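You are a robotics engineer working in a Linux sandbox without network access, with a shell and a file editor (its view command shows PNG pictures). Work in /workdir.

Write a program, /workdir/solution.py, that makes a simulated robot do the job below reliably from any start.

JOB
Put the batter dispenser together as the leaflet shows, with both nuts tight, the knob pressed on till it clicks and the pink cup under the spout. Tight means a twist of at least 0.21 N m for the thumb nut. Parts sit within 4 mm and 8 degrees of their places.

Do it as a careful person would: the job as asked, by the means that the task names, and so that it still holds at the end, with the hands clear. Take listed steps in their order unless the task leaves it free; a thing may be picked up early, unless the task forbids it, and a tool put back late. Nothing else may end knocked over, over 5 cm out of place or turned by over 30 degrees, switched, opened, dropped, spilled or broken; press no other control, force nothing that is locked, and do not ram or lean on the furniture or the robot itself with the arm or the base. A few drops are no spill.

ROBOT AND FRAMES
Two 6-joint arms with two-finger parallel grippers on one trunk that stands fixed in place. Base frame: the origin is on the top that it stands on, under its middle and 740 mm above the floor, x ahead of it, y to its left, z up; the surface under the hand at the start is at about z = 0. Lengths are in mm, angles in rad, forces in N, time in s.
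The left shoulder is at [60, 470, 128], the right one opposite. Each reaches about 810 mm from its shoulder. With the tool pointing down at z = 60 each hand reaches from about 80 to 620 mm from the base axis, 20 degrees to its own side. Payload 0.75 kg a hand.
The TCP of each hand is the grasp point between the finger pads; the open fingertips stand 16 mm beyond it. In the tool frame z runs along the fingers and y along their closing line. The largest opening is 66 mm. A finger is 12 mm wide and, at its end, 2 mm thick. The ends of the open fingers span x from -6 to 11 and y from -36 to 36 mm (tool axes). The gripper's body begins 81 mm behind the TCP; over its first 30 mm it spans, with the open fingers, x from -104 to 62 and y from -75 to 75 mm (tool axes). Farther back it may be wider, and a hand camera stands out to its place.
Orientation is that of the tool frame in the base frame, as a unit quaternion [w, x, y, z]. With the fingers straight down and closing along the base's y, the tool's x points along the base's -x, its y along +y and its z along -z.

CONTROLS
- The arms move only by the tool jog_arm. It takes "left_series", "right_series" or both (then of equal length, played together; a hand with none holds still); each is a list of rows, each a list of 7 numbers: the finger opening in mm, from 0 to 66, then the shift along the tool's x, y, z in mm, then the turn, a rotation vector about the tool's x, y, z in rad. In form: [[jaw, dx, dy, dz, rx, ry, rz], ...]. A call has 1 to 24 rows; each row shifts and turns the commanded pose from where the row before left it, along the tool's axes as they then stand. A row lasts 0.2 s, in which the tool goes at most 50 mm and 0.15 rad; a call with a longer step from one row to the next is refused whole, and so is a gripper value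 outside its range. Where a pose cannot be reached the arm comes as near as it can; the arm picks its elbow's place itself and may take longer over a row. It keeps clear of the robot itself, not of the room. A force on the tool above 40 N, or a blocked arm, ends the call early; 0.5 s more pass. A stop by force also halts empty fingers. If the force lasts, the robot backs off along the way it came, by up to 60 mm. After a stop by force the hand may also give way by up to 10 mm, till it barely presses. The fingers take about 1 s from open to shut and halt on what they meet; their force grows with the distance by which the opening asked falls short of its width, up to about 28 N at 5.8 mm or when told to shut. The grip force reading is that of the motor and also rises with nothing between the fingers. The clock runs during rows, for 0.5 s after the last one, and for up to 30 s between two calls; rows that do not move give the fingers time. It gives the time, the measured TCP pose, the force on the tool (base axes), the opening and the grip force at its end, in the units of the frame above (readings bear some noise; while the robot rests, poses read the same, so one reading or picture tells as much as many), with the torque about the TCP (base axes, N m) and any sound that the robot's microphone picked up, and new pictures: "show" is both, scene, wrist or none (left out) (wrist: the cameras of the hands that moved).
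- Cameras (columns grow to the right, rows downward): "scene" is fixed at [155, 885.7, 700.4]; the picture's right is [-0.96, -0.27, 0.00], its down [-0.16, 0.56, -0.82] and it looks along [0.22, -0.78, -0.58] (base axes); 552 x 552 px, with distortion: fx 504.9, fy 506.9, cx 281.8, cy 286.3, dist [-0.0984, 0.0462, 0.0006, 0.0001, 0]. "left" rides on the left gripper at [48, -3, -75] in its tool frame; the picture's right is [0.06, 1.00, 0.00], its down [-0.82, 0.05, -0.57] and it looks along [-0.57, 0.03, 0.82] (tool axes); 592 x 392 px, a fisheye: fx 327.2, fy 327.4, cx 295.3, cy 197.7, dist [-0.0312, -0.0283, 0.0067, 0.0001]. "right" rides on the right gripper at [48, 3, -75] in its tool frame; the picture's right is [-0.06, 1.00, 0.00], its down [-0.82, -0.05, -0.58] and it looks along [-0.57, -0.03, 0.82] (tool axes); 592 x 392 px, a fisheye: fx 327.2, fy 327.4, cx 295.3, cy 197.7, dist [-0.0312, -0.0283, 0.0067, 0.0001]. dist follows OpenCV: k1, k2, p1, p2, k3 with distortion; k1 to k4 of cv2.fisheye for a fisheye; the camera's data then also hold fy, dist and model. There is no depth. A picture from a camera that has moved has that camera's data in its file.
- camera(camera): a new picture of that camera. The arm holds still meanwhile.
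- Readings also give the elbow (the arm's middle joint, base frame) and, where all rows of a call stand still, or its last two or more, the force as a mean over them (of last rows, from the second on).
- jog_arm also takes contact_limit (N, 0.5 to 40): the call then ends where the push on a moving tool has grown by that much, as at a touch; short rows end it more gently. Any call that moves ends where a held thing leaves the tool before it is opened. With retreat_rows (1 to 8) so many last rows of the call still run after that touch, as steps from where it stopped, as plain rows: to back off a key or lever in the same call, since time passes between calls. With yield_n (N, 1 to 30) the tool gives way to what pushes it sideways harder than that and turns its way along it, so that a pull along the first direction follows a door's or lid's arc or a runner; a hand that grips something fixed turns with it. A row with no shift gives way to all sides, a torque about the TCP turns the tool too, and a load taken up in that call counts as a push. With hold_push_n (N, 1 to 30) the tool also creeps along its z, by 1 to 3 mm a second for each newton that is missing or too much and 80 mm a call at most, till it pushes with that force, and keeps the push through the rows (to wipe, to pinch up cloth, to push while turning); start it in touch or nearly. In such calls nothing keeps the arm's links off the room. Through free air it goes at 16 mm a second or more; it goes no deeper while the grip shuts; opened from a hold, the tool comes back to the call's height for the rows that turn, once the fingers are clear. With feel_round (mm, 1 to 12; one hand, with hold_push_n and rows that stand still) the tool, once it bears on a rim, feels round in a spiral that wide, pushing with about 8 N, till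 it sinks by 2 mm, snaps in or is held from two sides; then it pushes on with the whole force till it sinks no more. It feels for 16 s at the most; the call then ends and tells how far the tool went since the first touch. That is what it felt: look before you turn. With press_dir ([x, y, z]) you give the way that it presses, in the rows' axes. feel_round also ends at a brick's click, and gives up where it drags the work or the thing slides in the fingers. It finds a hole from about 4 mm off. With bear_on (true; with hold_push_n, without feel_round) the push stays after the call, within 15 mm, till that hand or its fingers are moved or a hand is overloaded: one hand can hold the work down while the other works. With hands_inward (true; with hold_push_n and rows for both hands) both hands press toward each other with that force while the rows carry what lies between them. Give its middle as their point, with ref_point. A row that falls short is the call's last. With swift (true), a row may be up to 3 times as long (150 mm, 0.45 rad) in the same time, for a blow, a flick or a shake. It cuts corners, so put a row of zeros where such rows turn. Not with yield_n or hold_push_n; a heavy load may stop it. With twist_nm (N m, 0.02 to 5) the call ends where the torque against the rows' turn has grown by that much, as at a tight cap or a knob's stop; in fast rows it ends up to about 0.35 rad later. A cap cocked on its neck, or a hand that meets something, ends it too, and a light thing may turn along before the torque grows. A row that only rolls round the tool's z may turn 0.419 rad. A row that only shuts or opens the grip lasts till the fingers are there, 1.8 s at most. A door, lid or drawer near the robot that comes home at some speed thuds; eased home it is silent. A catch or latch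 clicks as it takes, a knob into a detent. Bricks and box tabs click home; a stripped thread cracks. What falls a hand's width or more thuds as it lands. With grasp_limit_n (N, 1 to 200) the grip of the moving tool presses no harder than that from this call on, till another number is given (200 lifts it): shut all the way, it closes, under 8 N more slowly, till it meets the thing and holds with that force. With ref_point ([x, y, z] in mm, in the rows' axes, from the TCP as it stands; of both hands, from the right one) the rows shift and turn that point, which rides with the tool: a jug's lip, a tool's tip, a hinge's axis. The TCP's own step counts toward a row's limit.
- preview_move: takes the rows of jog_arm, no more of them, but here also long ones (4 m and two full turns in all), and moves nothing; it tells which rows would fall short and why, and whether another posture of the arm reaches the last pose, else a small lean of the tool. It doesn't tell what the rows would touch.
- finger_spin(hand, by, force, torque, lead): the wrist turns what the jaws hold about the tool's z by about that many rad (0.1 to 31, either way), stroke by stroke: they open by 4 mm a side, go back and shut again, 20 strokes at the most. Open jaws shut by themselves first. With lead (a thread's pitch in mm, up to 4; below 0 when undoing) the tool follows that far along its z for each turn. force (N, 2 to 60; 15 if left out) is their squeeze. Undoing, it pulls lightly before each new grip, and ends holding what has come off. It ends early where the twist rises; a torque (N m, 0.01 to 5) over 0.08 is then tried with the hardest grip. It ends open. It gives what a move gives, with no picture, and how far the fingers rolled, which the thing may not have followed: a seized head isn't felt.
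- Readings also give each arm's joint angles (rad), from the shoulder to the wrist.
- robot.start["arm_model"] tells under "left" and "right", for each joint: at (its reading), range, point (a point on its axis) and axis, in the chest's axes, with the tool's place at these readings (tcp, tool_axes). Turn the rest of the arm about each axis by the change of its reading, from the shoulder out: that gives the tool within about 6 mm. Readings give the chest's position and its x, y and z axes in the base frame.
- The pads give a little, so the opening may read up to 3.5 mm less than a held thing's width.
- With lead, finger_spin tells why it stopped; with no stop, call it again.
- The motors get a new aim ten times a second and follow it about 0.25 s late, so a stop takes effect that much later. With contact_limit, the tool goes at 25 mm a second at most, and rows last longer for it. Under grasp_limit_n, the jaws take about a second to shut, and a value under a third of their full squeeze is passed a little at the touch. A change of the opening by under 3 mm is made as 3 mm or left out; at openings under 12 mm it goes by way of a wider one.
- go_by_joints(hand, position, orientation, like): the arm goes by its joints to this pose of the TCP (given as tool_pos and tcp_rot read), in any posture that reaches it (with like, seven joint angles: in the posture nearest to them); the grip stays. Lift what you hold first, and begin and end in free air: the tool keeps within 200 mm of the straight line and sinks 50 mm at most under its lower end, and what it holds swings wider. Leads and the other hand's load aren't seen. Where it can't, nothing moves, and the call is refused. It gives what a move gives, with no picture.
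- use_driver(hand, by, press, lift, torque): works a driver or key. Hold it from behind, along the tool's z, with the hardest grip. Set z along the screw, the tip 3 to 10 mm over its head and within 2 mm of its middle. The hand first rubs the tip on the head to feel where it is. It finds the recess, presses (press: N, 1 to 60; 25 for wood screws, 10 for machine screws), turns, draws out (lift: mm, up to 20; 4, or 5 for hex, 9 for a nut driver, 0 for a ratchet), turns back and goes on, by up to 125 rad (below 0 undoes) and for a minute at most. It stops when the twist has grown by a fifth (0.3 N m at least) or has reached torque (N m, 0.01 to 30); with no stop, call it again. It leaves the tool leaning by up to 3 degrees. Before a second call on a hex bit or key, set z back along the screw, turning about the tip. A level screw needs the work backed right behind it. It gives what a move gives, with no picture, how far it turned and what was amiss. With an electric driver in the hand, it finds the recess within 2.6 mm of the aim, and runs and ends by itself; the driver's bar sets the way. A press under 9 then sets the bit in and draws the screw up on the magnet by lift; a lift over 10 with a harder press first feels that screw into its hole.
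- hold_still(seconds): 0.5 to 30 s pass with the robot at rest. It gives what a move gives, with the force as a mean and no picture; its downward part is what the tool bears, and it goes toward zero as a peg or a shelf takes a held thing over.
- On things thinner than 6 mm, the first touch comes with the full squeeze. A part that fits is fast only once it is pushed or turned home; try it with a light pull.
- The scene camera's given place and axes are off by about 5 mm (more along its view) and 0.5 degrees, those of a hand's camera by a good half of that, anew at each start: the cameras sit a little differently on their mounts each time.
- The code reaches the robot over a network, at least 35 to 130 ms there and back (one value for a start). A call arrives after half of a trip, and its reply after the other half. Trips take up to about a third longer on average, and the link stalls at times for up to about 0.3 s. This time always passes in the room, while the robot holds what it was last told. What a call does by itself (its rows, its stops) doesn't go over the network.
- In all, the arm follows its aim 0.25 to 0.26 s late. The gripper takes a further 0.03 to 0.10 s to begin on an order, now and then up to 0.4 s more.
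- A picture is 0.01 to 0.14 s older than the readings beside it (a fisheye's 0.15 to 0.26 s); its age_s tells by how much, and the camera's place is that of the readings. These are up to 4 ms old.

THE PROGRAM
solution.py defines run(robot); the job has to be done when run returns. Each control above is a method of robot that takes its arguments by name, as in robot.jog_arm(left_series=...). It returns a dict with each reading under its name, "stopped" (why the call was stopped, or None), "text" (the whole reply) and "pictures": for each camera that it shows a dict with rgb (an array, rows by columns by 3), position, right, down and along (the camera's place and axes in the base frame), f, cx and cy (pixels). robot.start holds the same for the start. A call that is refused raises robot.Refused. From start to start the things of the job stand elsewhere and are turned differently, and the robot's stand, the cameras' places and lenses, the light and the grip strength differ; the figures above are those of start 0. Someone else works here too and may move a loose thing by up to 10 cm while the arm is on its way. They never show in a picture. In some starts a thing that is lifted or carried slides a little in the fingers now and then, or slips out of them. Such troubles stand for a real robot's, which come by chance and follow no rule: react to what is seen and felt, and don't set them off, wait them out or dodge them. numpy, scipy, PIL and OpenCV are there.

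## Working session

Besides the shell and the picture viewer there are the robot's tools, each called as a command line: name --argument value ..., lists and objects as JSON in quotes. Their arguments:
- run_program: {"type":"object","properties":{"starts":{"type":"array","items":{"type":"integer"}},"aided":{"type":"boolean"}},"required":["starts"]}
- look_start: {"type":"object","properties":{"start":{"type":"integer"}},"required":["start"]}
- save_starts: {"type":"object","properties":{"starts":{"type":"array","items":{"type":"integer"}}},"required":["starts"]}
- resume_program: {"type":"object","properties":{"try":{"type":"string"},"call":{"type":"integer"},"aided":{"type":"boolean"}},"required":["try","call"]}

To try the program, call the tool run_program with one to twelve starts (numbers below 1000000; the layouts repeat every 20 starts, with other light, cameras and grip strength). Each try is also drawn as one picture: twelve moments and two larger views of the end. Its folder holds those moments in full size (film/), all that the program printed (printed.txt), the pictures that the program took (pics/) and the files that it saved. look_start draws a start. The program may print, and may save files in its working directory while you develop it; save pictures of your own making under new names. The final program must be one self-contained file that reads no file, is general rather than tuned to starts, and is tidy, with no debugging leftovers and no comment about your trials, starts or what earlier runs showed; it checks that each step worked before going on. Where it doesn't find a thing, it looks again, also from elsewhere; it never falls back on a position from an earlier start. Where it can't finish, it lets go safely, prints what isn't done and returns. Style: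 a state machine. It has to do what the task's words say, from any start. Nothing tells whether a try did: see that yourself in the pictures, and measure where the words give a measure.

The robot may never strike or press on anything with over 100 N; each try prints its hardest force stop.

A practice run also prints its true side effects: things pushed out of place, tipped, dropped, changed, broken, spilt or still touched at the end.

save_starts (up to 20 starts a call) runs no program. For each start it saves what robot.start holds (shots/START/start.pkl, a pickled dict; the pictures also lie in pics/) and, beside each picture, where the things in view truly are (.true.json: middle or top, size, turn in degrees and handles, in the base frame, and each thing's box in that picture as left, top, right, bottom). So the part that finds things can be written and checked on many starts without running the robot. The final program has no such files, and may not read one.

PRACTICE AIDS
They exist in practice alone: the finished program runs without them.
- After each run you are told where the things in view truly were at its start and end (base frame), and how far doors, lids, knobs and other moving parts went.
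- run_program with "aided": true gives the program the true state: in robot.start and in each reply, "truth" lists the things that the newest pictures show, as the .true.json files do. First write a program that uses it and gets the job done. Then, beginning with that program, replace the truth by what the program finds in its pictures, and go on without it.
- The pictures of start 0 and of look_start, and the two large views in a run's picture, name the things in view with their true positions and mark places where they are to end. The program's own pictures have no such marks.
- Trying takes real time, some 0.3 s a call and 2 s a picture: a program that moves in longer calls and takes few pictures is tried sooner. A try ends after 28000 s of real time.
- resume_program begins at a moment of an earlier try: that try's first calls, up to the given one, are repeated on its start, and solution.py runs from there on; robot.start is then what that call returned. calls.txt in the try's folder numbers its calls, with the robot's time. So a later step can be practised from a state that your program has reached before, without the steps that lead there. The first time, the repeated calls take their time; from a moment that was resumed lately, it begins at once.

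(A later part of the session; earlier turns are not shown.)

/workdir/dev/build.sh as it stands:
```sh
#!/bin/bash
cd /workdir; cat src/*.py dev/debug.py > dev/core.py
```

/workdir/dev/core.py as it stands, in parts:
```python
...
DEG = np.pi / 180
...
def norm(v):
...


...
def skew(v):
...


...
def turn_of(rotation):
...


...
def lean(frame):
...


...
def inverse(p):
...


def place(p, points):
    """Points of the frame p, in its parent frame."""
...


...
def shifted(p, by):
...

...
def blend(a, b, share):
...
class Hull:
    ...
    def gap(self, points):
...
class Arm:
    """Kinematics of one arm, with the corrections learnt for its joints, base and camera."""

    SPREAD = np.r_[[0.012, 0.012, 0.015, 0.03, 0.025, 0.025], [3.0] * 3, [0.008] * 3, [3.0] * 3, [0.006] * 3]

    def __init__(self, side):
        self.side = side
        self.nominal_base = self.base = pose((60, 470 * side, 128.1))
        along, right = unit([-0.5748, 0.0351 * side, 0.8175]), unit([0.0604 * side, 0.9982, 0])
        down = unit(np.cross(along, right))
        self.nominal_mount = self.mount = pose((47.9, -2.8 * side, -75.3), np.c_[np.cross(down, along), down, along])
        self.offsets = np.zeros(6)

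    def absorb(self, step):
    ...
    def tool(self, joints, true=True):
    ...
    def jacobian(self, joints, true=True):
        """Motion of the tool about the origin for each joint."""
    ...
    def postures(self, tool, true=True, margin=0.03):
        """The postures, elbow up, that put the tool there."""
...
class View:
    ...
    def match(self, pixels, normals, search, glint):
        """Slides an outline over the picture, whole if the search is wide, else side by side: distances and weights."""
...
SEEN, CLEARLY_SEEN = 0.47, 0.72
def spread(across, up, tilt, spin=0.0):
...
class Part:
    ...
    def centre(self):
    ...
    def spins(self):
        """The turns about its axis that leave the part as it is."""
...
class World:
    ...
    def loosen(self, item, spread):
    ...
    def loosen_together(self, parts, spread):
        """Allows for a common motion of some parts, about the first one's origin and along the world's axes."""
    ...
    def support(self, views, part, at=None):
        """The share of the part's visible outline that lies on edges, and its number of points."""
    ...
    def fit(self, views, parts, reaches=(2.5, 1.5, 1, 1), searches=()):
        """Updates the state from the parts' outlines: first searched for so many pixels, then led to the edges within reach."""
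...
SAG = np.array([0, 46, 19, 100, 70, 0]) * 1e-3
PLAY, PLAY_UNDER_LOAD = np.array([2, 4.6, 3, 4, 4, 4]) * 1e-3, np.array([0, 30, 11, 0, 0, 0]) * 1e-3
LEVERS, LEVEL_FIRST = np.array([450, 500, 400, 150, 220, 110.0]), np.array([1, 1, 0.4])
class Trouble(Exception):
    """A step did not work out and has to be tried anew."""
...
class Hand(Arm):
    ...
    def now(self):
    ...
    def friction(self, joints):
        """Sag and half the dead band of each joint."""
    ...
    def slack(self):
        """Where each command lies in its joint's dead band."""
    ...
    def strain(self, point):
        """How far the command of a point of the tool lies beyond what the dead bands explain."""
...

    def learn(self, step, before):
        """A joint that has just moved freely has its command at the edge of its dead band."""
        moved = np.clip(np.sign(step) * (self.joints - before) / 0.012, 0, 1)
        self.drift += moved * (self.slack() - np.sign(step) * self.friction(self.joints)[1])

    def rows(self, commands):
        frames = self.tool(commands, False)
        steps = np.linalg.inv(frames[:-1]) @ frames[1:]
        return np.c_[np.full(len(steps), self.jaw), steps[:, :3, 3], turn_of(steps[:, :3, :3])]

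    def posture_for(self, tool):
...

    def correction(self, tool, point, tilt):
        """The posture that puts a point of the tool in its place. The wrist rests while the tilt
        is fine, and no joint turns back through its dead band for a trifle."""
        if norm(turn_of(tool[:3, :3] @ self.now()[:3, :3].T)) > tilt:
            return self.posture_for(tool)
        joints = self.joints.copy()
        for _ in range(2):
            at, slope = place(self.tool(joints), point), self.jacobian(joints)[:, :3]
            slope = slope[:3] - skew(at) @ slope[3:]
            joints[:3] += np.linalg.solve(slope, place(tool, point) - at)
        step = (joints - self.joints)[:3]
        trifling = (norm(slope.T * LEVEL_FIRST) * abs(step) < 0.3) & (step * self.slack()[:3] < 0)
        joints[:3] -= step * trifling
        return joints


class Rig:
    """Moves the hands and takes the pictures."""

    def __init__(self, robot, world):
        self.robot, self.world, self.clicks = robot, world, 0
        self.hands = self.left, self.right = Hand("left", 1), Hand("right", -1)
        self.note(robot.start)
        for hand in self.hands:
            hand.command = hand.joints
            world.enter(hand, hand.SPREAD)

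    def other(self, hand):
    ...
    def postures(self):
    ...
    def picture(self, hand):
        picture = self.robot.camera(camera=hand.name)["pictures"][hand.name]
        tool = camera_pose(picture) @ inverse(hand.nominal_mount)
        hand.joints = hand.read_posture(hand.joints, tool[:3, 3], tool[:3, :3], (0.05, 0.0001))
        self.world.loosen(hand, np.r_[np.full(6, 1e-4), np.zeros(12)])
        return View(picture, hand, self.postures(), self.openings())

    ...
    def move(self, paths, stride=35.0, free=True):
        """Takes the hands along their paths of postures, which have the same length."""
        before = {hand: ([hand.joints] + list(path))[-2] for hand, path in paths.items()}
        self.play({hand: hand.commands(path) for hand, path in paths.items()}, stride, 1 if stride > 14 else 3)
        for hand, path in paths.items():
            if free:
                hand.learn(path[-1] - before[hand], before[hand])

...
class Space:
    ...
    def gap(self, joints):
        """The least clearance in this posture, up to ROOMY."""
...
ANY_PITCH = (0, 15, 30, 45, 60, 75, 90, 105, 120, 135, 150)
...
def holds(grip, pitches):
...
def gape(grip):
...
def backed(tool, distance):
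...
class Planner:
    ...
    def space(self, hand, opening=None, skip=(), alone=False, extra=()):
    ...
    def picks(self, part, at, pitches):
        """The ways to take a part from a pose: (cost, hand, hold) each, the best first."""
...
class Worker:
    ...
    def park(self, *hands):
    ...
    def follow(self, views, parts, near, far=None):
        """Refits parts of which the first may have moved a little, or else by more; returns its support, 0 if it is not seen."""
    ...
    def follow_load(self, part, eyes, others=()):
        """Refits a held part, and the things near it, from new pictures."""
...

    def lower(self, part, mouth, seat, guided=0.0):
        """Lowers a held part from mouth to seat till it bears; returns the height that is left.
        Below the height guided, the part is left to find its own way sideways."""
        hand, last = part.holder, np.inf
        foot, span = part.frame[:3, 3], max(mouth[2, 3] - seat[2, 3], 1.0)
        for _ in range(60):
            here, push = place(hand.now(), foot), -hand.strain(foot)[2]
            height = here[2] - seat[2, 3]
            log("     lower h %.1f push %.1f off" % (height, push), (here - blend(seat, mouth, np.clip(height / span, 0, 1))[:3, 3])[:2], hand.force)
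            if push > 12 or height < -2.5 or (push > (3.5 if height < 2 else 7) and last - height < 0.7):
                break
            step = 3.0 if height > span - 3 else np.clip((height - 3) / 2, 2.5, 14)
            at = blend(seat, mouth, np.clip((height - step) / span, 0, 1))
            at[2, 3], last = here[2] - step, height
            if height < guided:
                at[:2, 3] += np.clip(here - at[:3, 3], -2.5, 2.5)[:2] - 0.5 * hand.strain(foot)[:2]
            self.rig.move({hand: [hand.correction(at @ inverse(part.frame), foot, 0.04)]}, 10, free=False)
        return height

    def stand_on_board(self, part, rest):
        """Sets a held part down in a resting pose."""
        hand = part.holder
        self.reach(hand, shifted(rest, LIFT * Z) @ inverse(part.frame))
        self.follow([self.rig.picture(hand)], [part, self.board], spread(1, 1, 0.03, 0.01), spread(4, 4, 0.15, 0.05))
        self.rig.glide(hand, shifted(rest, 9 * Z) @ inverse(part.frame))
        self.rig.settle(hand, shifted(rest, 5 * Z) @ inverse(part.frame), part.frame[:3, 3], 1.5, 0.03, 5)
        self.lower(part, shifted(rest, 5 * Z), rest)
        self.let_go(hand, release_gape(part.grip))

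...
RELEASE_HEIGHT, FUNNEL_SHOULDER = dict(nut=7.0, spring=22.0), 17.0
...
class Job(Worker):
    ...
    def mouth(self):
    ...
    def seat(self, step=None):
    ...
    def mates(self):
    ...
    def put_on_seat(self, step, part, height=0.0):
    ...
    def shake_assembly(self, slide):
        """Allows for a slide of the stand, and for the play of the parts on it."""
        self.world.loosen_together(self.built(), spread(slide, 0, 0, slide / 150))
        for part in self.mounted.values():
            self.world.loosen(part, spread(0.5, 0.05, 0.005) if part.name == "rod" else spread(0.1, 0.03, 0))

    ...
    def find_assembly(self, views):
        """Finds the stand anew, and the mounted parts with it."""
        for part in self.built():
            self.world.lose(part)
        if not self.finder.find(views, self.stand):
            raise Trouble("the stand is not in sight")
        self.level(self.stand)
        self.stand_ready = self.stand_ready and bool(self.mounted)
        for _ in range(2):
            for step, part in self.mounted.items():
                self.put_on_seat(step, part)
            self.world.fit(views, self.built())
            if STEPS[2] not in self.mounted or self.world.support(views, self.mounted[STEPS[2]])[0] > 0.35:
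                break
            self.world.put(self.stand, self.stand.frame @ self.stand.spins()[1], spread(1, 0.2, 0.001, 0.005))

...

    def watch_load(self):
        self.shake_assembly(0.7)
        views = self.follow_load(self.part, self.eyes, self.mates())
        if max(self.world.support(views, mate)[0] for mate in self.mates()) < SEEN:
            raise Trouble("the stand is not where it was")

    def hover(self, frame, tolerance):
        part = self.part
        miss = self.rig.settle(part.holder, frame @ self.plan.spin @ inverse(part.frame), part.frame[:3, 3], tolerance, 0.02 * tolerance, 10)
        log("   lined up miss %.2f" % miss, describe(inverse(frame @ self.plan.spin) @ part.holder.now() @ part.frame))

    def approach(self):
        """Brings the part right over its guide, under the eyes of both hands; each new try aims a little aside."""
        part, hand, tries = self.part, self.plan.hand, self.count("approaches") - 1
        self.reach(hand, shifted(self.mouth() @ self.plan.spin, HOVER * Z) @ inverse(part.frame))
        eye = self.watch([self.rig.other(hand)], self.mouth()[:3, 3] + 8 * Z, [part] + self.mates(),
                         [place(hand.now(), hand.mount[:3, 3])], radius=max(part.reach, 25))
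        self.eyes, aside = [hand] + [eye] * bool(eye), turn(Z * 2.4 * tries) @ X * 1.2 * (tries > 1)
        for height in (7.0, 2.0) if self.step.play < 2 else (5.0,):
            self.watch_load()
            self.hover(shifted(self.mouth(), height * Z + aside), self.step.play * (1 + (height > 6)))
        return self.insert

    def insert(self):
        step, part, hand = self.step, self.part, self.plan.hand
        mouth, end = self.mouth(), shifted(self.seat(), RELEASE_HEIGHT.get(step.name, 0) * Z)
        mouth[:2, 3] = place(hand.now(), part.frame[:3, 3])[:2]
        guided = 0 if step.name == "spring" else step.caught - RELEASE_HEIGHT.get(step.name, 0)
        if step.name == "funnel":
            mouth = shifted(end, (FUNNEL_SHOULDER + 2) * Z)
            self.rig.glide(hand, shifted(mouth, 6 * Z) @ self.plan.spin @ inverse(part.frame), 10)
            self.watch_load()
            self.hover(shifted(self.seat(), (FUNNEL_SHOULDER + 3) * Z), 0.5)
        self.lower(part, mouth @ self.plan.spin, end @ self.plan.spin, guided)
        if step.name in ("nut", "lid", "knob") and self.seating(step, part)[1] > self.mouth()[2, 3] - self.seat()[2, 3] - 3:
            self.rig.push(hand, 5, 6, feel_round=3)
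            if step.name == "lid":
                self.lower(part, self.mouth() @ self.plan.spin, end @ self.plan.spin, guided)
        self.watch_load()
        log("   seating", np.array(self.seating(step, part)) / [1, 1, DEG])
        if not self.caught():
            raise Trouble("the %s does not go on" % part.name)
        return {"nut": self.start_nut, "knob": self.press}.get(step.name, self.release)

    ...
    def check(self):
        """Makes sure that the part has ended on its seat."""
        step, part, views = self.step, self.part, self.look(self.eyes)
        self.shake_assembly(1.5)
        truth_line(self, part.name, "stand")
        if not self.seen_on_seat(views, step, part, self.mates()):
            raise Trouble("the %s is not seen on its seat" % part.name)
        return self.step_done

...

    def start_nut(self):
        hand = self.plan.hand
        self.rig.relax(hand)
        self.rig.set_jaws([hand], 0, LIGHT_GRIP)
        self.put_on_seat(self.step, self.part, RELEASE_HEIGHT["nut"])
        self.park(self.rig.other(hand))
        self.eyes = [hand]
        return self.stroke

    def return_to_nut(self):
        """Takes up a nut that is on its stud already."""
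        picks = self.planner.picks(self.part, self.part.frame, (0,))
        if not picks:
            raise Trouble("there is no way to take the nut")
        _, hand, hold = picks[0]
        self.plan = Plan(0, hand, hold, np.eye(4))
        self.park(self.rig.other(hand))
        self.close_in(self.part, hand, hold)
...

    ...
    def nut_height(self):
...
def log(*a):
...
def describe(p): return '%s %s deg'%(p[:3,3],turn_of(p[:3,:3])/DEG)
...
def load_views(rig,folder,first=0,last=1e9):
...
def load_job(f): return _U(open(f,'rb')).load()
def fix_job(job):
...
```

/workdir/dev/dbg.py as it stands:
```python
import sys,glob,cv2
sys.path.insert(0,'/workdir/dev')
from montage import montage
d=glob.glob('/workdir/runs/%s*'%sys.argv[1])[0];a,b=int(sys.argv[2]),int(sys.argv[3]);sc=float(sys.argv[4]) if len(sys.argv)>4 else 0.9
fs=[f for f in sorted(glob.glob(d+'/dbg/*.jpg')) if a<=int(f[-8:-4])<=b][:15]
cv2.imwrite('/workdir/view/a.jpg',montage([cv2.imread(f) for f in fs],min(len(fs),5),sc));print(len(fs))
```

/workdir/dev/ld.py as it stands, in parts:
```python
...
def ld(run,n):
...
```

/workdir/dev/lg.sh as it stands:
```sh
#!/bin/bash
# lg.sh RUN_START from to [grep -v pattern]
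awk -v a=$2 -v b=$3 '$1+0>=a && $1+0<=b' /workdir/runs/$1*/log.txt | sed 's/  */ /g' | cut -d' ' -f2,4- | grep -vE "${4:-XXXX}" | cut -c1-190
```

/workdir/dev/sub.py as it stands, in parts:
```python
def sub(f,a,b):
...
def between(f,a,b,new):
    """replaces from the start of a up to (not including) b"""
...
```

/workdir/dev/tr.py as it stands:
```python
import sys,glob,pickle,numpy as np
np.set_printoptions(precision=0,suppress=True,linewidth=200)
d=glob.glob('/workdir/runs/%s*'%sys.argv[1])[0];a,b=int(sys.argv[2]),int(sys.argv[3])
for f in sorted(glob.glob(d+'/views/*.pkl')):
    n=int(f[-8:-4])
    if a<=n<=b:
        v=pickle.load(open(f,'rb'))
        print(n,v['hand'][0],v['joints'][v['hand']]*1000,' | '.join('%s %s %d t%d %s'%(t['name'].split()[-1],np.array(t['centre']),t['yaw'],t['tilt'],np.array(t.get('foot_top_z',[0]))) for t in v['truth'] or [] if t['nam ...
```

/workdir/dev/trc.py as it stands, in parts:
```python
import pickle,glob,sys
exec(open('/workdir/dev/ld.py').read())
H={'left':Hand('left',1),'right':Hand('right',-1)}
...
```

View /workdir/view/a.jpg

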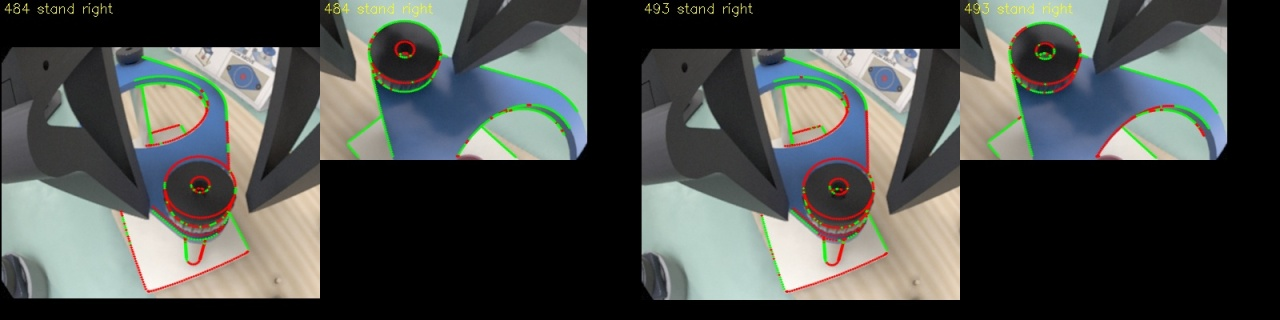

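```bash
cd /workdir; python3 dev/tr.py 025_start43 450 495 nut stand | cut -c1-190; cat > /tmp/a.py <<'E'
exec(open('/workdir/dev/ld.py').read())
for st,a,b in(('0457_regrip',460,462),('0468_regrip',469,474),('0479_regrip',481,484),('0488_regrip',490,493)):
  for mode in range(3):
    j=ld('025_start43',st);V=load_views(j.rig,'/workdir/runs/025_start43',a,b);h=j.plan.hand
    j.shake_assembly(1.5);j.put_on_seat(j.step,j.part,j.nut_height());P=j.mates()+[j.part]
    if mode==2: j.world.loosen(h,np.r_[np.full(6,2e-3),np.zeros(6),[1]*3,[.002]*3])
    j.world.fit(V,P,searches=((5,),(12,5),(12,5))[mode])
    print(st,mode,np.array([100*j.world.support([v],p)[0] for p in P for v in V]).round(),describe(j.stand.frame),h.mount[:3,3],h.offsets*1e3)
E
OMP_NUM_THREADS=1 python3 /tmp/a.py | sed 's/  */ /g'
```

```text
452 r [1091.  317. 1213.  -23. 1610.  -87.] stand [284.  25. 103.] -98 t0 [ 12. 193.] | nut [271. -70. 196.] -172 t0 [187. 204.] | nut [297. 119. 188.] -124 t0 [180. 197.]
453 l [1548.  130. 1622. -760.  993. 1119.] stand [284.  25. 103.] -98 t0 [ 12. 193.] | nut [271. -70. 196.] -172 t0 [187. 204.] | nut [297. 119. 188.] -124 t0 [180. 197.]
460 r [1091.  316. 1213.  -22. 1610.   19.] stand [286.  22. 103.] -99 t0 [ 12. 193.] | nut [270. -72. 195.] 23 t0 [187. 204.] | nut [301. 116. 188.] -125 t0 [180. 197.]
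462 r [ 1092.   314.  1216.   -23.  1608. -2779.] stand [286.  22. 103.] -99 t0 [ 12. 193.] | nut [270. -72. 195.] 23 t0 [187. 204.] | nut [301. 116. 188.] -125 t0 [180. 197.]
471 r [1091.  332. 1187.  -22. 1636.   22.] stand [286.  22. 103.] -99 t0 [ 12. 193.] | nut [270. -72. 194.] 63 t0 [186. 203.] | nut [301. 116. 188.] -125 t0 [180. 197.]
473 r [ 1091.   329.  1190.   -24.  1638. -2780.] stand [286.  22. 103.] -99 t0 [ 12. 193.] | nut [270. -72. 194.] 63 t0 [186. 203.] | nut [301. 116. 188.] -125 t0 [180. 197.]
482 r [1091.  335. 1187.  -25. 1637.   18.] stand [286.  22. 103.] -99 t0 [ 12. 193.] | nut [270. -72. 193.] 113 t0 [185. 202.] | nut [301. 116. 188.] -125 t0 [180. 197.]
484 r [ 1091.   332.  1189.   -24.  1635. -2784.] stand [286.  22. 103.] -99 t0 [ 12. 193.] | nut [270. -72. 193.] 113 t0 [185. 202.] | nut [301. 116. 188.] -125 t0 [180. 197.]
491 r [1092.  333. 1188.  -30. 1640.    7.] stand [286.  22. 103.] -99 t0 [ 12. 193.] | nut [270. -72. 192.] 153 t0 [184. 201.] | nut [301. 116. 188.] -125 t0 [180. 197.]
493 r [ 1092.   331.  1190.   -28.  1635. -2791.] stand [286.  22. 103.] -99 t0 [ 12. 193.] | nut [270. -72. 192.] 153 t0 [184. 201.] | nut [301. 116. 188.] -125 t0 [180. 197.]
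0457_regrip 0 [44. 89. 65. 74. 15. 58.] [288.1 21.1 12.1] [-0. -0. 80.7] deg [ 46.8 6.4 -72.2] [ -8.4 8.5 7.3 32.3 -17.2 -9.5]
0457_regrip 1 [47. 94. 70. 65. 17. 38.] [288. 20.8 12.1] [ 0. -0. 80.7] deg [ 46.8 6.4 -72.3] [ -8.4 8.4 7.3 32.4 -17.1 -9.5]
0457_regrip 2 [86. 94. 97. 98. 48. 61.] [286.4 20.8 12.1] [ 0. -0. 80.7] deg [ 45.1 6.6 -71.9] [ -7. 9.1 6.8 33.6 -17.1 -10.3]
0468_regrip 0 [47. 86. 76. 89. 16. 53.] [288.4 21. 12.1] [-0. -0. 80.5] deg [ 46.7 6.5 -72.2] [ -8.4 8.2 7.5 32.4 -17.5 -9.6]
0468_regrip 1 [57. 77. 70. 68. 19. 39.] [288.3 20.6 12.1] [-0. -0. 80.4] deg [ 46.7 6.5 -72.3] [ -8.4 8.2 7.4 32.4 -17.4 -9.6]
0468_regrip 2 [78. 87. 94. 98. 52. 50.] [287.6 20.2 12.1] [-0. -0. 80.4] deg [ 45.3 6.6 -72.3] [ -8.3 9.1 7.5 32.8 -17. -9.7]
0479_regrip 0 [46. 84. 69. 93. 15. 59.] [288.6 20.9 12.1] [-0. -0. 80.5] deg [ 46.7 6.5 -72.2] [ -8.4 7.9 7.6 32.4 -17.7 -9.6]
0479_regrip 1 [56. 75. 68. 66. 20. 42.] [288.4 20.4 12.1] [-0. -0. 80.4] deg [ 46.7 6.5 -72.3] [ -8.4 7.8 7.6 32.4 -17.6 -9.6]
0479_regrip 2 [81. 88. 92. 98. 41. 52.] [287.9 20. 12.1] [-0. -0. 80.4] deg [ 45.2 6.7 -72.2] [ -8.4 8.9 7.6 32.7 -17.4 -9.6]
0488_regrip 0 [55. 88. 60. 73. 15. 43.] [288.5 20.8 12.1] [-0. -0. 80.4] deg [ 46.7 6.5 -72.2] [ -8.4 7.7 7.7 32.4 -17.8 -9.6]
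0488_regrip 1 [61. 70. 62. 65. 21. 43.] [288.4 20.4 12.1] [-0. -0. 80.3] deg [ 46.6 6.5 -72.3] [ -8.4 7.7 7.7 32.4 -17.8 -9.6]
0488_regrip 2 [78. 80. 93. 98. 52. 52.] [287.9 19.9 12.1] [-0. -0. 80.3] deg [ 45.2 6.8 -72.3] [ -8.5 8.8 7.9 32.6 -17.4 -9.6]
```

```bash
cd /workdir; cat src/50_view.py
```

```text
# ------------------------------------------------------------------------- pictures

COARSE = 5


def sample(image, pixels):
    flat = np.asarray(pixels, np.float32).reshape(-1, 2)
    padded = np.vstack([flat, np.zeros((256 - len(flat) % 256, 2), np.float32)]).reshape(-1, 256, 2)
    out = cv2.remap(image, padded, None, cv2.INTER_LINEAR, borderMode=cv2.BORDER_REPLICATE)
    return out.reshape(padded.size // 2, -1)[:len(flat)].reshape(pixels.shape[:-1] + image.shape[2:])


def structure(image, blur):
    """The direction of the edges at each pixel, at twice its angle, and their energy."""
    gx, gy = [np.atleast_3d(cv2.Sobel(image, cv2.CV_32F, i, 1 - i, scale=1 / 8)) for i in (1, 0)]
    return cv2.GaussianBlur(np.dstack([(gx * gx - gy * gy).sum(2), 2 * (gx * gy).sum(2), (gx * gx + gy * gy).sum(2)]), (0, 0), blur)


def camera_pose(picture):
    u, _, v = np.linalg.svd(np.c_[picture["right"], picture["down"], picture["along"]])
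    return pose(picture["position"], u @ v)


class Mount:
    """The place of a fixed camera, or a small shake of a single picture."""

    def __init__(self, at):
        self.pose = at

    def absorb(self, step):
        self.pose = nudged(self.pose, step)


class View:
    """One picture, with the postures and openings of the arms when it was taken."""

    def __init__(self, picture, owner, joints, openings):
        self.owner, self.joints, self.openings = owner, joints, openings
        self.rgb, self.shake = np.asarray(picture["rgb"]), Mount(np.eye(4))
        self.focal, self.centre = np.array([picture["f"], picture["fy"]]), np.array([picture["cx"], picture["cy"]])
        self.distortion, self.fisheye = np.array(picture["dist"], float), picture["model"] == "fisheye"
        self.image = cv2.GaussianBlur(16 * np.sqrt(self.rgb.astype(np.float32) + 8), (0, 0), 0.7)
        self.free = np.zeros(self.rgb.shape[:2], np.float32)
        self.free[3:-3, 3:-3] = 1
        self.cache = {}
        self.locate()
        if self.fisheye:
            self.mask_fingers()

    def locate(self):
        if self.fisheye:
            self.pose = self.owner.tool(self.joints[self.owner]) @ self.owner.mount @ self.shake.pose
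        else:
            self.pose = self.owner.pose @ self.shake.pose
        self.eye = self.pose[:3, 3]

    def mask_fingers(self):
        rows, columns = np.indices(self.free.shape)
        hidden = (np.hypot(columns - self.centre[0], rows - self.centre[1]) > 0.95 * self.focal[0]).astype(np.uint8)
        for hull in finger_hulls(round(self.openings[self.owner])):
            points = local(self.owner.mount, hull.skin(4))
            points = points[points[:, 2] > 0.3 * norm(points)]
            if len(points) > 2:
                cv2.fillConvexPoly(hidden, cv2.convexHull(self.pixels(points).round().astype(np.int32)), 1)
        self.free *= 1 - cv2.dilate(hidden, np.ones((7, 7), np.uint8))

    def pixels(self, points):
        k = self.distortion
        if self.fisheye:
            radius = norm(points[..., :2]) + 1e-9
            angle = np.minimum(np.arctan2(radius, points[..., 2]), 1.5)
            s = angle * angle
            gain = angle * (1 + s * (k[0] + s * (k[1] + s * (k[2] + s * k[3])))) / radius
            return points[..., :2] * gain[..., None] * self.focal + self.centre
        flat = points[..., :2] / np.maximum(points[..., 2:], 1e-3)
        s = np.minimum((flat * flat).sum(-1, keepdims=True), 2)
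        slant = 2 * (flat @ k[[3, 2]])[..., None]
        return (flat * (1 + s * (k[0] + s * (k[1] + s * k[4])) + slant) + s * k[[3, 2]]) * self.focal + self.centre

    def project(self, points):
        return self.pixels(local(self.pose, points))

    def rays(self, pixels):
        lens = np.array([[self.focal[0], 0, self.centre[0]], [0, self.focal[1], self.centre[1]], [0, 0, 1]])
        undistort = cv2.fisheye.undistortPoints if self.fisheye else cv2.undistortPoints
        flat = undistort(np.asarray(pixels, float).reshape(-1, 1, 2), lens, self.distortion).reshape(-1, 2)
        return unit(np.c_[flat, np.ones(len(flat))]) @ self.pose[:3, :3].T

    def normals(self, points, tangents):
        pixels = self.project(points)
        along = unit(self.project(points + 0.1 * tangents) - pixels)
        return pixels, np.stack([along[..., 1], -along[..., 0]], -1)

    def slopes(self, points, normals):
        """Pixels along the normals for each motion of the points about the origin."""
        moved = self.project(points[:, None] + 0.01 * np.eye(3)) - self.project(points)[:, None]
        gain = (moved * normals[:, None]).sum(2) / 0.01
        return np.c_[gain, np.cross(points, gain)]

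    def tints(self):
        """A mask for each colour of the scene; the table's green sets the white balance."""
        logs = np.log(cv2.GaussianBlur(self.rgb.astype(np.float32), (0, 0), 0.8) + 4)
        warm, cool = logs[..., 0] - logs[..., 1], logs[..., 2] - logs[..., 1]
        level = logs.max(2) - np.percentile(logs.max(2)[self.free > 0], 70)
        table = (warm < -0.1) & (abs(cool + 0.13) < 0.15) & (level > -0.6)
        if table.sum() > 3000:
            warm, cool = warm - np.median(warm[table]) - 0.22, cool - np.median(cool[table]) - 0.13
        lit, yellow = level > -0.85, warm - cool
        timber = lit & (yellow > 0.28) & (warm < 0.4)
        limit = 0.6 * np.median(yellow[timber]) if timber.sum() > 3000 else 0.26
        neutral = (yellow < limit) & (yellow > -0.25) & (warm > -0.11) & (warm < 0.25)
        masks = dict(green=lit & (warm < -0.13) & (cool < 0.02), wood=lit & (yellow > limit) & (warm < 0.4) & (cool < -0.12),
                     pale=neutral & (level > -0.45), steel=neutral, black=~lit & (abs(warm) < 0.3) & (abs(yellow) < 0.3),
                     blue=(level > -1.2) & (yellow < -0.35), red=(warm > 0.45) & (cool < 0.12 * warm) & (cool > -0.3 * warm),
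                     pink=(warm > 0.3) & (cool > 0.1 * warm))
        tensor = structure(logs.mean(2, keepdims=True), 1.5)
        masks["glint"] = np.clip(np.sqrt((tensor[..., 2] - norm(tensor[..., :2])).clip(0) / 2) / 0.02 - 0.6, 0, 1)
        return {name: (mask * self.free).astype(np.float32) for name, mask in masks.items()}

    def shores(self):
        """A picture whose only edges lie between wood and table."""
        green, wood = [cv2.distanceTransform((cv2.blur(self.tints[name], (5, 5)) < 0.7).astype(np.uint8), cv2.DIST_L2, 3)
                       for name in ("green", "wood")]
        return np.clip(green - wood, -3, 3)[..., None] * 10

    def edges(self, pixels, normals, reach):
        """Distance along each normal to the likeliest edge, and that edge's strength."""
        image = self.image if reach < COARSE else self.shores
        span = int(np.ceil(2 * reach)) + 2
        steps = np.arange(-span, span + 0.1, 0.5)
        across = pixels[:, None] + steps[:, None] * normals[:, None]
        along = (normals[:, ::-1] * [-1, 1])[:, None]
        profile = sum(sample(image, across + k * along) for k in (-1, 0, 1)) / 3
        strength, steps = norm(profile[:, 2:] - profile[:, :-2]), steps[2:-2]
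        a, b, c = strength[:, :-2], strength[:, 1:-1], strength[:, 2:]
        merit = np.where((b > a) & (b >= c), b / (b + 10) * np.exp(-0.5 * (steps / reach) ** 2), 0)
        best = (np.arange(len(pixels)), merit.argmax(1))
        a, b, c = a[best], b[best], c[best]
        return steps[best[1]] + 0.25 * (a - c) / np.minimum(a - 2 * b + c, -1e-6), np.where(merit[best] > 0, b, 0)

    def agreement(self, pixels, normals, blur, glint=False):
        """How well the picture's edges near the pixels lie across the normals, -1 to 1."""
        if (blur, glint) not in self.cache:
            tensor = structure(40 * cv2.GaussianBlur(self.tints["glint"], (0, 0), 2) if glint else self.image, 0.7)
            grain = tensor[..., :2] / (tensor[..., 2:] + 25) * self.free[..., None]
            self.cache[blur, glint] = cv2.GaussianBlur(grain, (0, 0), blur)
        grain = sample(self.cache[blur, glint], pixels)
        nx, ny = normals[..., 0], normals[..., 1]
        return grain[..., 0] * (nx * nx - ny * ny) + grain[..., 1] * 2 * nx * ny

    def match(self, pixels, normals, search, glint):
        """Slides an outline over the picture, whole if the search is wide, else side by side: distances and weights."""
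        steps = np.linspace(-search, search, 25 if search > 8 else 17)
        shifts = np.stack(np.meshgrid(steps, steps), -1).reshape(-1, 2)
        merits = self.agreement(pixels + shifts[:, None], normals, 1.5 if search > 8 else 0.5, glint)
        out = pixels - pixels.mean(0)
        sides = (np.arctan2(out[:, 1], out[:, 0]) * 3 / np.pi + 3).astype(int) * (search <= 8 and len(pixels) > 90)
        miss, weight = np.zeros((2, len(pixels)))
        for side in np.unique(sides):
            merit = merits[:, sides == side].mean(1) * (1 - 0.1 * (norm(shifts) / search) ** 2)
            miss[sides == side] = normals[sides == side] @ shifts[merit.argmax()]
            weight[sides == side] = 0.1 * max(merit.max() - 0.15, 0)
        return miss, weight
```

```bash
cd /workdir; cat > /tmp/a.py <<'E'
exec(open('/workdir/dev/ld.py').read())
np.set_printoptions(precision=2)
for run in('025_start43','025_start45','025_start55'):
  fs=sorted(glob.glob('/workdir/runs/%s/states/*'%run));print(run)
  for f in [fs[1]]+fs[5::len(fs)//5]:
    j=load_job(f)[0];o=f.split('/')[-1][:4]
    for h in j.rig.hands:
        s=np.sqrt(np.diag(j.world.covariance))[j.world.slots[h]];d=inverse(h.nominal_mount)@h.mount
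        o+=' | %s %s sd %s'%(h.mount[:3,3]-h.nominal_mount[:3,3],np.round(turn_of(d[:3,:3])*1e3),s[12:15])
    print(o)
E
OMP_NUM_THREADS=1 python3 /tmp/a.py | sed 's/  */ /g'
```

```text
025_start43
0028 | [-0.12 -1.24 1.21] [ 2. -0. 2.] sd [0.47 1.28 1.83] | [0.51 2.85 0.04] [-2. -3. -3.] sd [0.51 1.31 1.84]
0074 | [-0.32 -1.25 3.41] [3. 0. 2.] sd [0.46 0.79 0.88] | [0.09 2.99 2.19] [-1. -3. -4.] sd [0.49 0.81 0.85]
0183 | [-0.57 -1.32 4.29] [4. 0. 2.] sd [0.39 0.53 0.41] | [-0.24 3.05 2.13] [ 0. -4. -4.] sd [0.43 0.44 0.46]
0291 | [-0.54 -1.57 4.72] [3. 0. 3.] sd [0.28 0.28 0.29] | [-0.88 3.33 3.18] [ 1. -4. -4.] sd [0.38 0.34 0.27]
0378 | [-0.65 -1.63 4.56] [3. 1. 3.] sd [0.26 0.22 0.28] | [-0.9 3.34 3.19] [ 1. -4. -4.] sd [0.38 0.33 0.27]
0478 | [-0.65 -1.63 5.16] [3. 1. 3.] sd [0.26 0.19 0.24] | [-1.17 3.67 3.07] [ 1. -5. -5.] sd [0.29 0.21 0.22]
025_start45
0028 | [ 0.47 -1.99 -0.26] [ 2. 3. -1.] sd [0.51 1.3 1.88] | [ 0.1 2.6 -0.78] [-6. 2. -0.] sd [0.41 1.23 1.73]
0036 | [ 0.63 -2.17 -2.27] [ 2. 3. -0.] sd [0.5 0.91 1.05] | [ 0.1 2.49 -0.55] [-6. 2. -0.] sd [0.37 0.67 0.67]
0192 | [ 0.26 -2.43 0.37] [2. 3. 1.] sd [0.36 0.52 0.4 ] | [0.33 2.28 0.74] [-7. 2. 0.] sd [0.33 0.3 0.25]
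0300 | [-0.84 -2.67 -0.79] [4. 4. 0.] sd [0.26 0.28 0.37] | [0.31 2.36 0.46] [-7. 2. -0.] sd [0.33 0.29 0.24]
0416 | [-0.86 -2.66 -0.25] [4. 4. 0.] sd [0.26 0.22 0.28] | [0.17 2.17 0.43] [-6. 2. -0.] sd [0.28 0.18 0.21]
0568 | [-0.9 -2.66 -0. ] [5. 4. 0.] sd [0.26 0.17 0.2 ] | [0.17 2.15 0.65] [-6. 2. -1.] sd [0.26 0.14 0.16]
025_start55
0028 | [ 3.62 0.31 -2.36] [3. 0. 1.] sd [0.59 1.3 1.86] | [-1.49 1.69 -0.83] [-6. 0. -4.] sd [0.41 1.26 1.74]
0037 | [ 3.74 0.26 -3.87] [3. 0. 1.] sd [0.58 0.94 1.14] | [-1.63 1.45 -1.44] [-6. 0. -4.] sd [0.35 0.89 1.11]
0126 | [ 3.16 -0.01 -3.28] [4. 2. 0.] sd [0.4 0.53 0.44] | [-1.76 1.17 1.27] [-5. 1. -4.] sd [0.33 0.39 0.45]
0208 | [ 3.09 0.07 -3.38] [4. 2. 0.] sd [0.3 0.33 0.36] | [-1.87 1.05 2.19] [-5. 1. -3.] sd [0.32 0.31 0.33]
0298 | [ 2.98 -0.01 -3.75] [4. 2. 0.] sd [0.28 0.24 0.31] | [-1.86 1.02 2.41] [-5. 1. -3.] sd [0.32 0.28 0.3 ]
0370 | [ 2.99 -0.01 -3.8 ] [4. 2. 0.] sd [0.28 0.23 0.3 ] | [-1.86 1.02 2.44] [-5. 1. -3.] sd [0.32 0.28 0.3 ]
```

```bash
cd /workdir; cat > dev/sup.py <<'E'
import sys,glob,re,collections,numpy as np
S=collections.defaultdict(dict)
for f in [f for a in sys.argv[1:] for f in glob.glob('/workdir/runs/%s*/log.txt'%a)]:
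    for l in open(f):
        m=re.match(r'\s*(\d+)\s+\d+\s+follow (\w+) \d+ ([\d.]+)',l) or re.match(r'\s*(\d+)\s+\d+\s+(\w+) bonus \S+ support ([\d.]+)',l)
        if m: k=(m[2],'follow' in l);S[k][f,m[1]]=max(S[k].get((f,m[1]),0),float(m[3]))
for k in sorted(S): v=list(S[k].values());print(k,len(v),np.percentile(v,[0,10,25,50,75,100]).round(2))
E
python3 dev/sup.py 025 027; dev/lg.sh 025_start45 52 60 bonus; dev/lg.sh 025_start45 505 530 lower | cut -c1-130 | head -24; python3 dev/dbg.py 025_start45 59 59 0.8; cp view/a.jpg view/b.jpg;  python3 dev/dbg.py 025_start45 516 516 0.8; python3 -c "
import cv2,numpy as np
a,b=cv2.imread('view/a.jpg'),cv2.imread('view/b.jpg');w=max(a.shape[1],b.shape[1]);p=lambda x:np.pad(x,((0,0),(0,w-x.shape[1]),(0,0)));cv2.imwrite('view/a.jpg',np.vstack([p(b),p(a)]))"
```

```text
('cup', False) 14 [0.53 0.63 0.68 0.72 0.8  0.83]
('cup', True) 45 [0.25 0.5  0.67 0.72 0.83 0.98]
('funnel', False) 6 [0.62 0.62 0.65 0.74 0.77 0.82]
('funnel', True) 7 [0.66 0.68 0.71 0.75 0.78 0.91]
('knob', False) 5 [0.73 0.73 0.73 0.74 0.79 0.81]
('leaflet', False) 5 [0.87 0.87 0.88 0.9  0.9  0.98]
('lid', False) 11 [0.69 0.69 0.7  0.75 0.78 0.85]
('nut', False) 16 [0.36 0.39 0.69 0.78 0.82 0.86]
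('nut', True) 46 [0.43 0.58 0.62 0.64 0.69 0.88]
('rod', False) 7 [0.6  0.66 0.74 0.78 0.8  0.83]
('rod', True) 6 [0.68 0.68 0.7  0.77 0.86 0.89]
('spring', False) 6 [0.67 0.72 0.78 0.79 0.8  0.82]
('spring', True) 7 [0.58 0.6  0.64 0.7  0.71 0.72]
('stand', False) 11 [0.72 0.74 0.78 0.81 0.82 0.85]
('stand', True) 48 [0.52 0.74 0.78 0.81 0.82 0.92]
('yoke', False) 10 [0.77 0.77 0.81 0.84 0.89 0.95]
('yoke', True) 31 [0.62 0.75 0.82 0.87 0.9  0.97]
56 follow cup 5 0.68 345 [67. 68. 49. 66.]
56 follow cup 24 0.68 345 [68. 69. 37. 67.]
56 in hand [20.9 0.3 21.7] [-167.2 -0.7 66.3] deg
57 lined up miss 1.02 [-0.5 0.8 -1.2] [ 0.9 0.7 -0.6] deg
59 follow cup 5 0.68 344 [68. 69. 35. 63.]
59 follow cup 24 0.69 344 [68. 72. 36. 64.]
59 in hand [20.7 0.3 22.1] [-167.3 -0.7 66.2] deg
59 TROUBLE the stand is not where it was
59 STATE recover the cup in the ring
512 follow rod 5 0.56 181 [54. 59. 83. 79. 57. 95.]
512 follow rod 24 0.69 179 [83. 47. 83. 79. 57. 94.]
512 in hand [120. 5. 123.8] [115.7 -87.7 -45.6] deg
512 seating [2.3 6.5 2.2]
512 STATE release the rod in the funnel
514 STATE check the rod in the funnel
516 TRUTH dispenser stand [283.0, -22.0, 103.0] -89.0 0 [12.0, 193.0]
516 TRUTH valve rod [283.0, -22.0, 177.0] -69.0 1 [84.0, 270.0]
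516 follow rod 5 0.64 192 [ 71. 56. 83. 78. 100. 94.]
516 follow rod 24 0.68 193 [ 64. 72. 82. 79. 100. 94.]
516 check rod 0.63 [ 3.6 -0.3 1.5]
516 TROUBLE the rod is not seen on its seat
516 STATE recover the rod in the funnel
518 STATE survey the rod in the funnel
4
4
```

View /workdir/view/a.jpg

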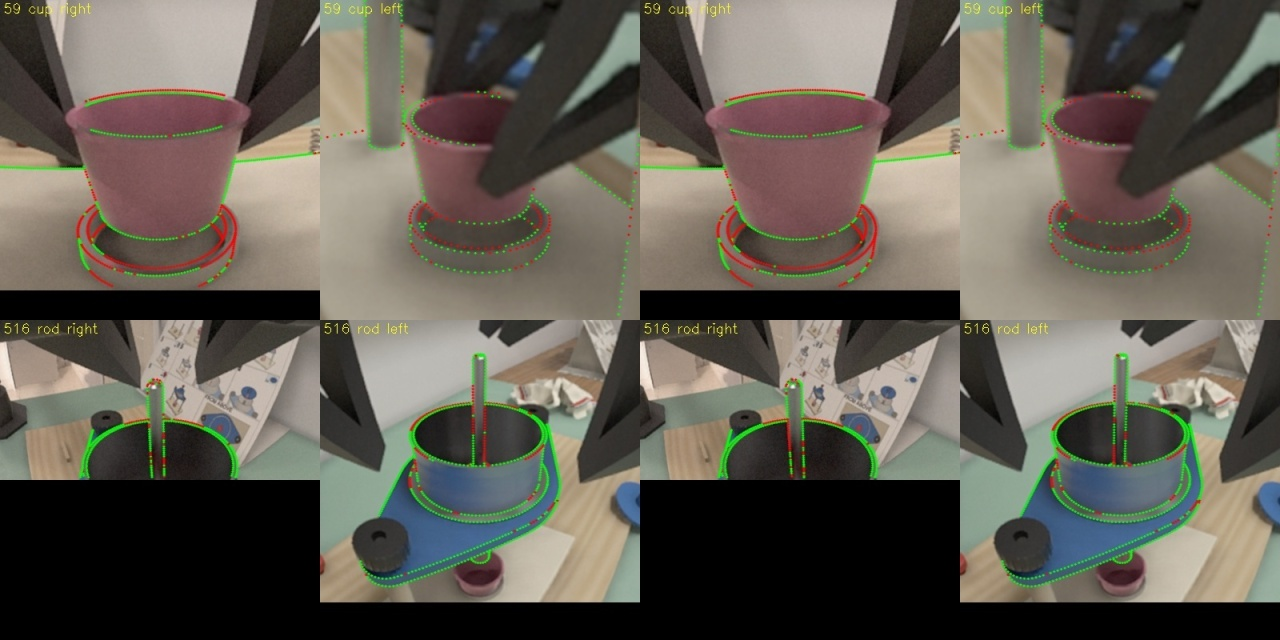

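```bash
cd /workdir; cat dev/sub.py; cat > /tmp/e.py <<'E'
exec(open('/workdir/dev/sub.py').read())
sub('70','PLAY, PLAY_UNDER_LOAD = np.array([2, 4.6, 3, 4, 4, 4]) * 1e-3, np.array([0, 30, 11, 0, 0, 0]) * 1e-3','PLAY, PLAY_UNDER_LOAD = np.array([2, 4.6, 2, 3, 3, 4]) * 1e-3, np.array([0, 31, 10, 0, 0, 0]) * 1e-3')
between('70','    def learn(self','    def rows(self','''    def learn(self, step, before, free):
        """A joint that has just moved has its command at the edge of its dead band, or beyond it if something bears on the hand."""
        sense = np.sign(step)
        beyond = sense * self.slack() - self.friction(self.joints)[1]
        self.drift += np.clip(sense * (self.joints - before) / 0.009, 0, 0.85) * sense * (beyond if free else beyond.clip(max=0))

''')
between('70','    def correction(self','\n\nclass Rig','''    def correction(self, tool, point, tilt, ease=0.3):
        """The posture that puts a point of the tool in its place. The wrist rests while the tilt is fine, the elbow
        while the point misses by less than ease without it, and no joint turns back through its dead band for a trifle."""
        if norm(turn_of(tool[:3, :3] @ self.now()[:3, :3].T)) > tilt:
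            return self.posture_for(tool)
        at, slope = place(self.now(), point), self.jacobian(self.joints)[:, :3]
        slope, miss = slope[:3] - skew(at) @ slope[3:], place(tool, point) - at
        step = np.r_[np.linalg.lstsq(slope[:, :2], miss, rcond=None)[0], 0]
        if norm(miss - slope @ step) > ease:
            step = np.linalg.solve(slope, miss)
        trifling = (norm(slope.T * LEVEL_FIRST) * abs(step) < 0.3) & (step * self.slack()[:3] < 0)
        return self.joints + np.r_[step * ~trifling, 0, 0, 0]
''')
sub('70','''            if free:
                hand.learn(path[-1] - before[hand], before[hand])''','''            hand.learn(path[-1] - before[hand], before[hand], free)''')
sub('70','1 if stride > 14 else 3)','1 if stride > 14 else 2)')
sub('70','self.world.loosen(hand, np.r_[np.full(6, 1e-4), np.zeros(12)])','self.world.loosen(hand, hand.UNREST)')
sub('40','[0.006] * 3]\n','[0.006] * 3]\n    UNREST = np.repeat([3e-4, 3e-4, 0.02, 5e-5, 0.07, 1e-4], 3)\n')
between('86','    def lower(self','    def stand_on_board','''    def lower(self, part, mouth, seat, guided=0.0, enough=-2.5):
        """Lowers a held part from mouth toward seat till it bears, or till its height over the seat is small enough.
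        Below the height guided, the part is left to find its own way sideways."""
        hand, last = part.holder, np.inf
        foot, span = part.frame[:3, 3], max(mouth[2, 3] - seat[2, 3], 1.0)
        for _ in range(40):
            here, push = place(hand.now(), foot), -hand.strain(foot)[2]
            height = here[2] - seat[2, 3]
            log("     lower h %.1f push %.1f off" % (height, push), (here - blend(seat, mouth, np.clip(height / span, 0, 1))[:3, 3])[:2], hand.force)
            if push > 12 or height < enough or (push > (3.5 if height < 2 else 7) and last - height < 0.7):
                break
            step = 3.5 if height > span - 3 else np.clip((height - 3) / 2, 3, 14)
            at = blend(seat, mouth, np.clip((height - step) / span, 0, 1))
            at[2, 3], last = here[2] - step, height
            if height < guided:
                at[:2, 3] += np.clip(here - at[:3, 3], -1.5, 1.5)[:2]
            self.rig.move({hand: [hand.correction(at @ inverse(part.frame), foot, 0.05, 0.9)]}, 10, free=False)

''')
sub('90','self.lower(part, mouth @ self.plan.spin, end @ self.plan.spin, guided)\n        if','self.lower(part, mouth @ self.plan.spin, end @ self.plan.spin, guided, -2.5 if step.name in ("nut", "knob") else 1)\n        if')
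sub('90','self.lower(part, self.mouth() @ self.plan.spin, end @ self.plan.spin, guided)','self.lower(part, self.mouth() @ self.plan.spin, end @ self.plan.spin, guided, 1)')
sub('90','''        self.watch_load()
        log("   seating"''','''        self.watch_load(2)
        log("   seating"''')
between('90','    def watch_load(self','    def hover','''    def watch_load(self, slide=0.7):
        self.shake_assembly(slide)
        views = self.follow_load(self.part, self.eyes, self.mates())
        if max(self.world.support([view], mate)[0] for mate in self.mates() for view in views) < SEEN:
            raise Trouble("the stand is not where it was")

''')
sub('90','''            self.world.loosen(part, spread(0.5, 0.05, 0.005) if part.name == "rod" else spread(0.1, 0.03, 0))''','''            self.world.loosen_together([part], spread(0.1, 0.03, 0.005 * (part.name == "rod")))''')
sub('90','''        self.put_on_seat(step, part)
        near = spread(1.5, 0.3, 0.015) if part.name == "rod" else spread(0.5, 0.3, 0.003, 0.003)
        seen = self.follow(views, [part] + others, near, spread(4, 5, 0.1, 0.05))''','''        self.put_on_seat(step, part)
        self.world.loosen_together([part], spread(0, 0, 0.02 * (part.name == "rod")))
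        seen = self.follow(views, [part] + others, spread(0.5, 0.3, 0.003, 0.003), spread(4, 5, 0.1, 0.05))''')
between('90','    def start_nut(self','    def return_to_nut','''    def start_nut(self):
        """Frees the room for the first stroke, which is made with the nut held fast and bearing on its stud."""
        hand = self.plan.hand
        self.park(self.rig.other(hand))
        self.eyes, at = [hand], hand.now() @ self.part.frame
        self.lower(self.part, shifted(at, 10 * Z), at, 10, -6)
        self.put_on_seat(self.step, self.part, RELEASE_HEIGHT["nut"])
        return self.stroke

''')
sub('90','''        self.shake_assembly(1.5)
        self.put_on_seat(self.step, part, height)''','''        self.shake_assembly(2)
        self.world.loosen(hand, 8 * hand.UNREST)
        self.put_on_seat(self.step, part, height)''')
E
python3 /tmp/e.py && dev/build.sh; ls runs/025_start45/states | tail -12 | tr '\n' ' '; cat > /tmp/a.py <<'E'
exec(open('/workdir/dev/ld.py').read())
f=[f for f in sorted(glob.glob('/workdir/runs/025_start45/states/*choose_grasp*'))][-1]
j=load_job(f)[0];fix_job(j);p=j.part;print(p.name,describe(p.frame),lean(p.frame)/DEG,p.frame[:3,2])
print([(q.name,q.centre()) for q in j.world.parts if norm(q.centre()-p.centre())<200])
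h=j.rig.right;sp=j.planner.space(h,gape(p.grip),[p],True,[place(p.frame,p.skin)])
for pitch,hold in holds(p.grip,(0,15,30,45)):
    o=''
    for s in p.spins()[::2]:
        t=p.frame@s@hold;q=h.postures(t,margin=.08);qb=h.postures(backed(t,45),margin=.08)
        o+=' %4s'%('-' if not q or not qb else '%.0f'%min(sp.gap(min(q,key=discomfort)),sp.gap(min(qb,key=discomfort))))
    print('%4.0f'%(pitch/DEG),o)
print(len(j.planner.picks(p,p.frame,p.grip.pitches)),len(j.planner.picks(p,p.frame,ANY_PITCH)))
E
OMP_NUM_THREADS=1 python3 /tmp/a.py
```

```text
def sub(f,a,b):
    f='/workdir/src/'+[x for x in __import__('os').listdir('/workdir/src') if x.startswith(f)][0]
    s=open(f).read();assert s.count(a)==1,(f,a[:60],s.count(a));open(f,'w').write(s.replace(a,b))
def between(f,a,b,new):
    """replaces from the start of a up to (not including) b"""
    f='/workdir/src/'+[x for x in __import__('os').listdir('/workdir/src') if x.startswith(f)][0]
    s=open(f).read();assert s.count(a)==1,(f,a,s.count(a));i=s.index(a);j=len(s) if b is None else s.index(b,i+1);open(f,'w').write(s[:i]+new+s[j:])
0599_survey.pkl 0629_next_step.pkl 0635_choose_grasp.pkl 0635_recover.pkl 0635_survey.pkl 0663_next_step.pkl 0669_choose_grasp.pkl 0669_recover.pkl 0669_survey.pkl 0699_next_step.pkl 0705_choose_grasp.pkl 0705_recover.pkl lid [ 152.  -259.4   11. ] [ -0.2 -16.4  -1.9] deg 16.422358368237322 [-0.3  0.   1. ]
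[('lid', array([ 147.8, -259.2,   25.2]))]
   0     3    3    3    3    3    3    3    3    3    3    3    3
  15     3    3    3    4    3    3    3    3    3    4    3    3
 -15     3    3    3    3    3    3    3    3    3    3    3    3
 -30     3    1    3    4    3    3    3    3  -96 -199  -37    3
  30     3    3  -91 -193  -36    3    3    3    3    2    3    3
  45     3    3 -211    -  -48    3    3    3    3  -25    2    3
 -45     3   -1   -1    3  -10  -23  -25  -24    -    -  -45    3
10 12
```

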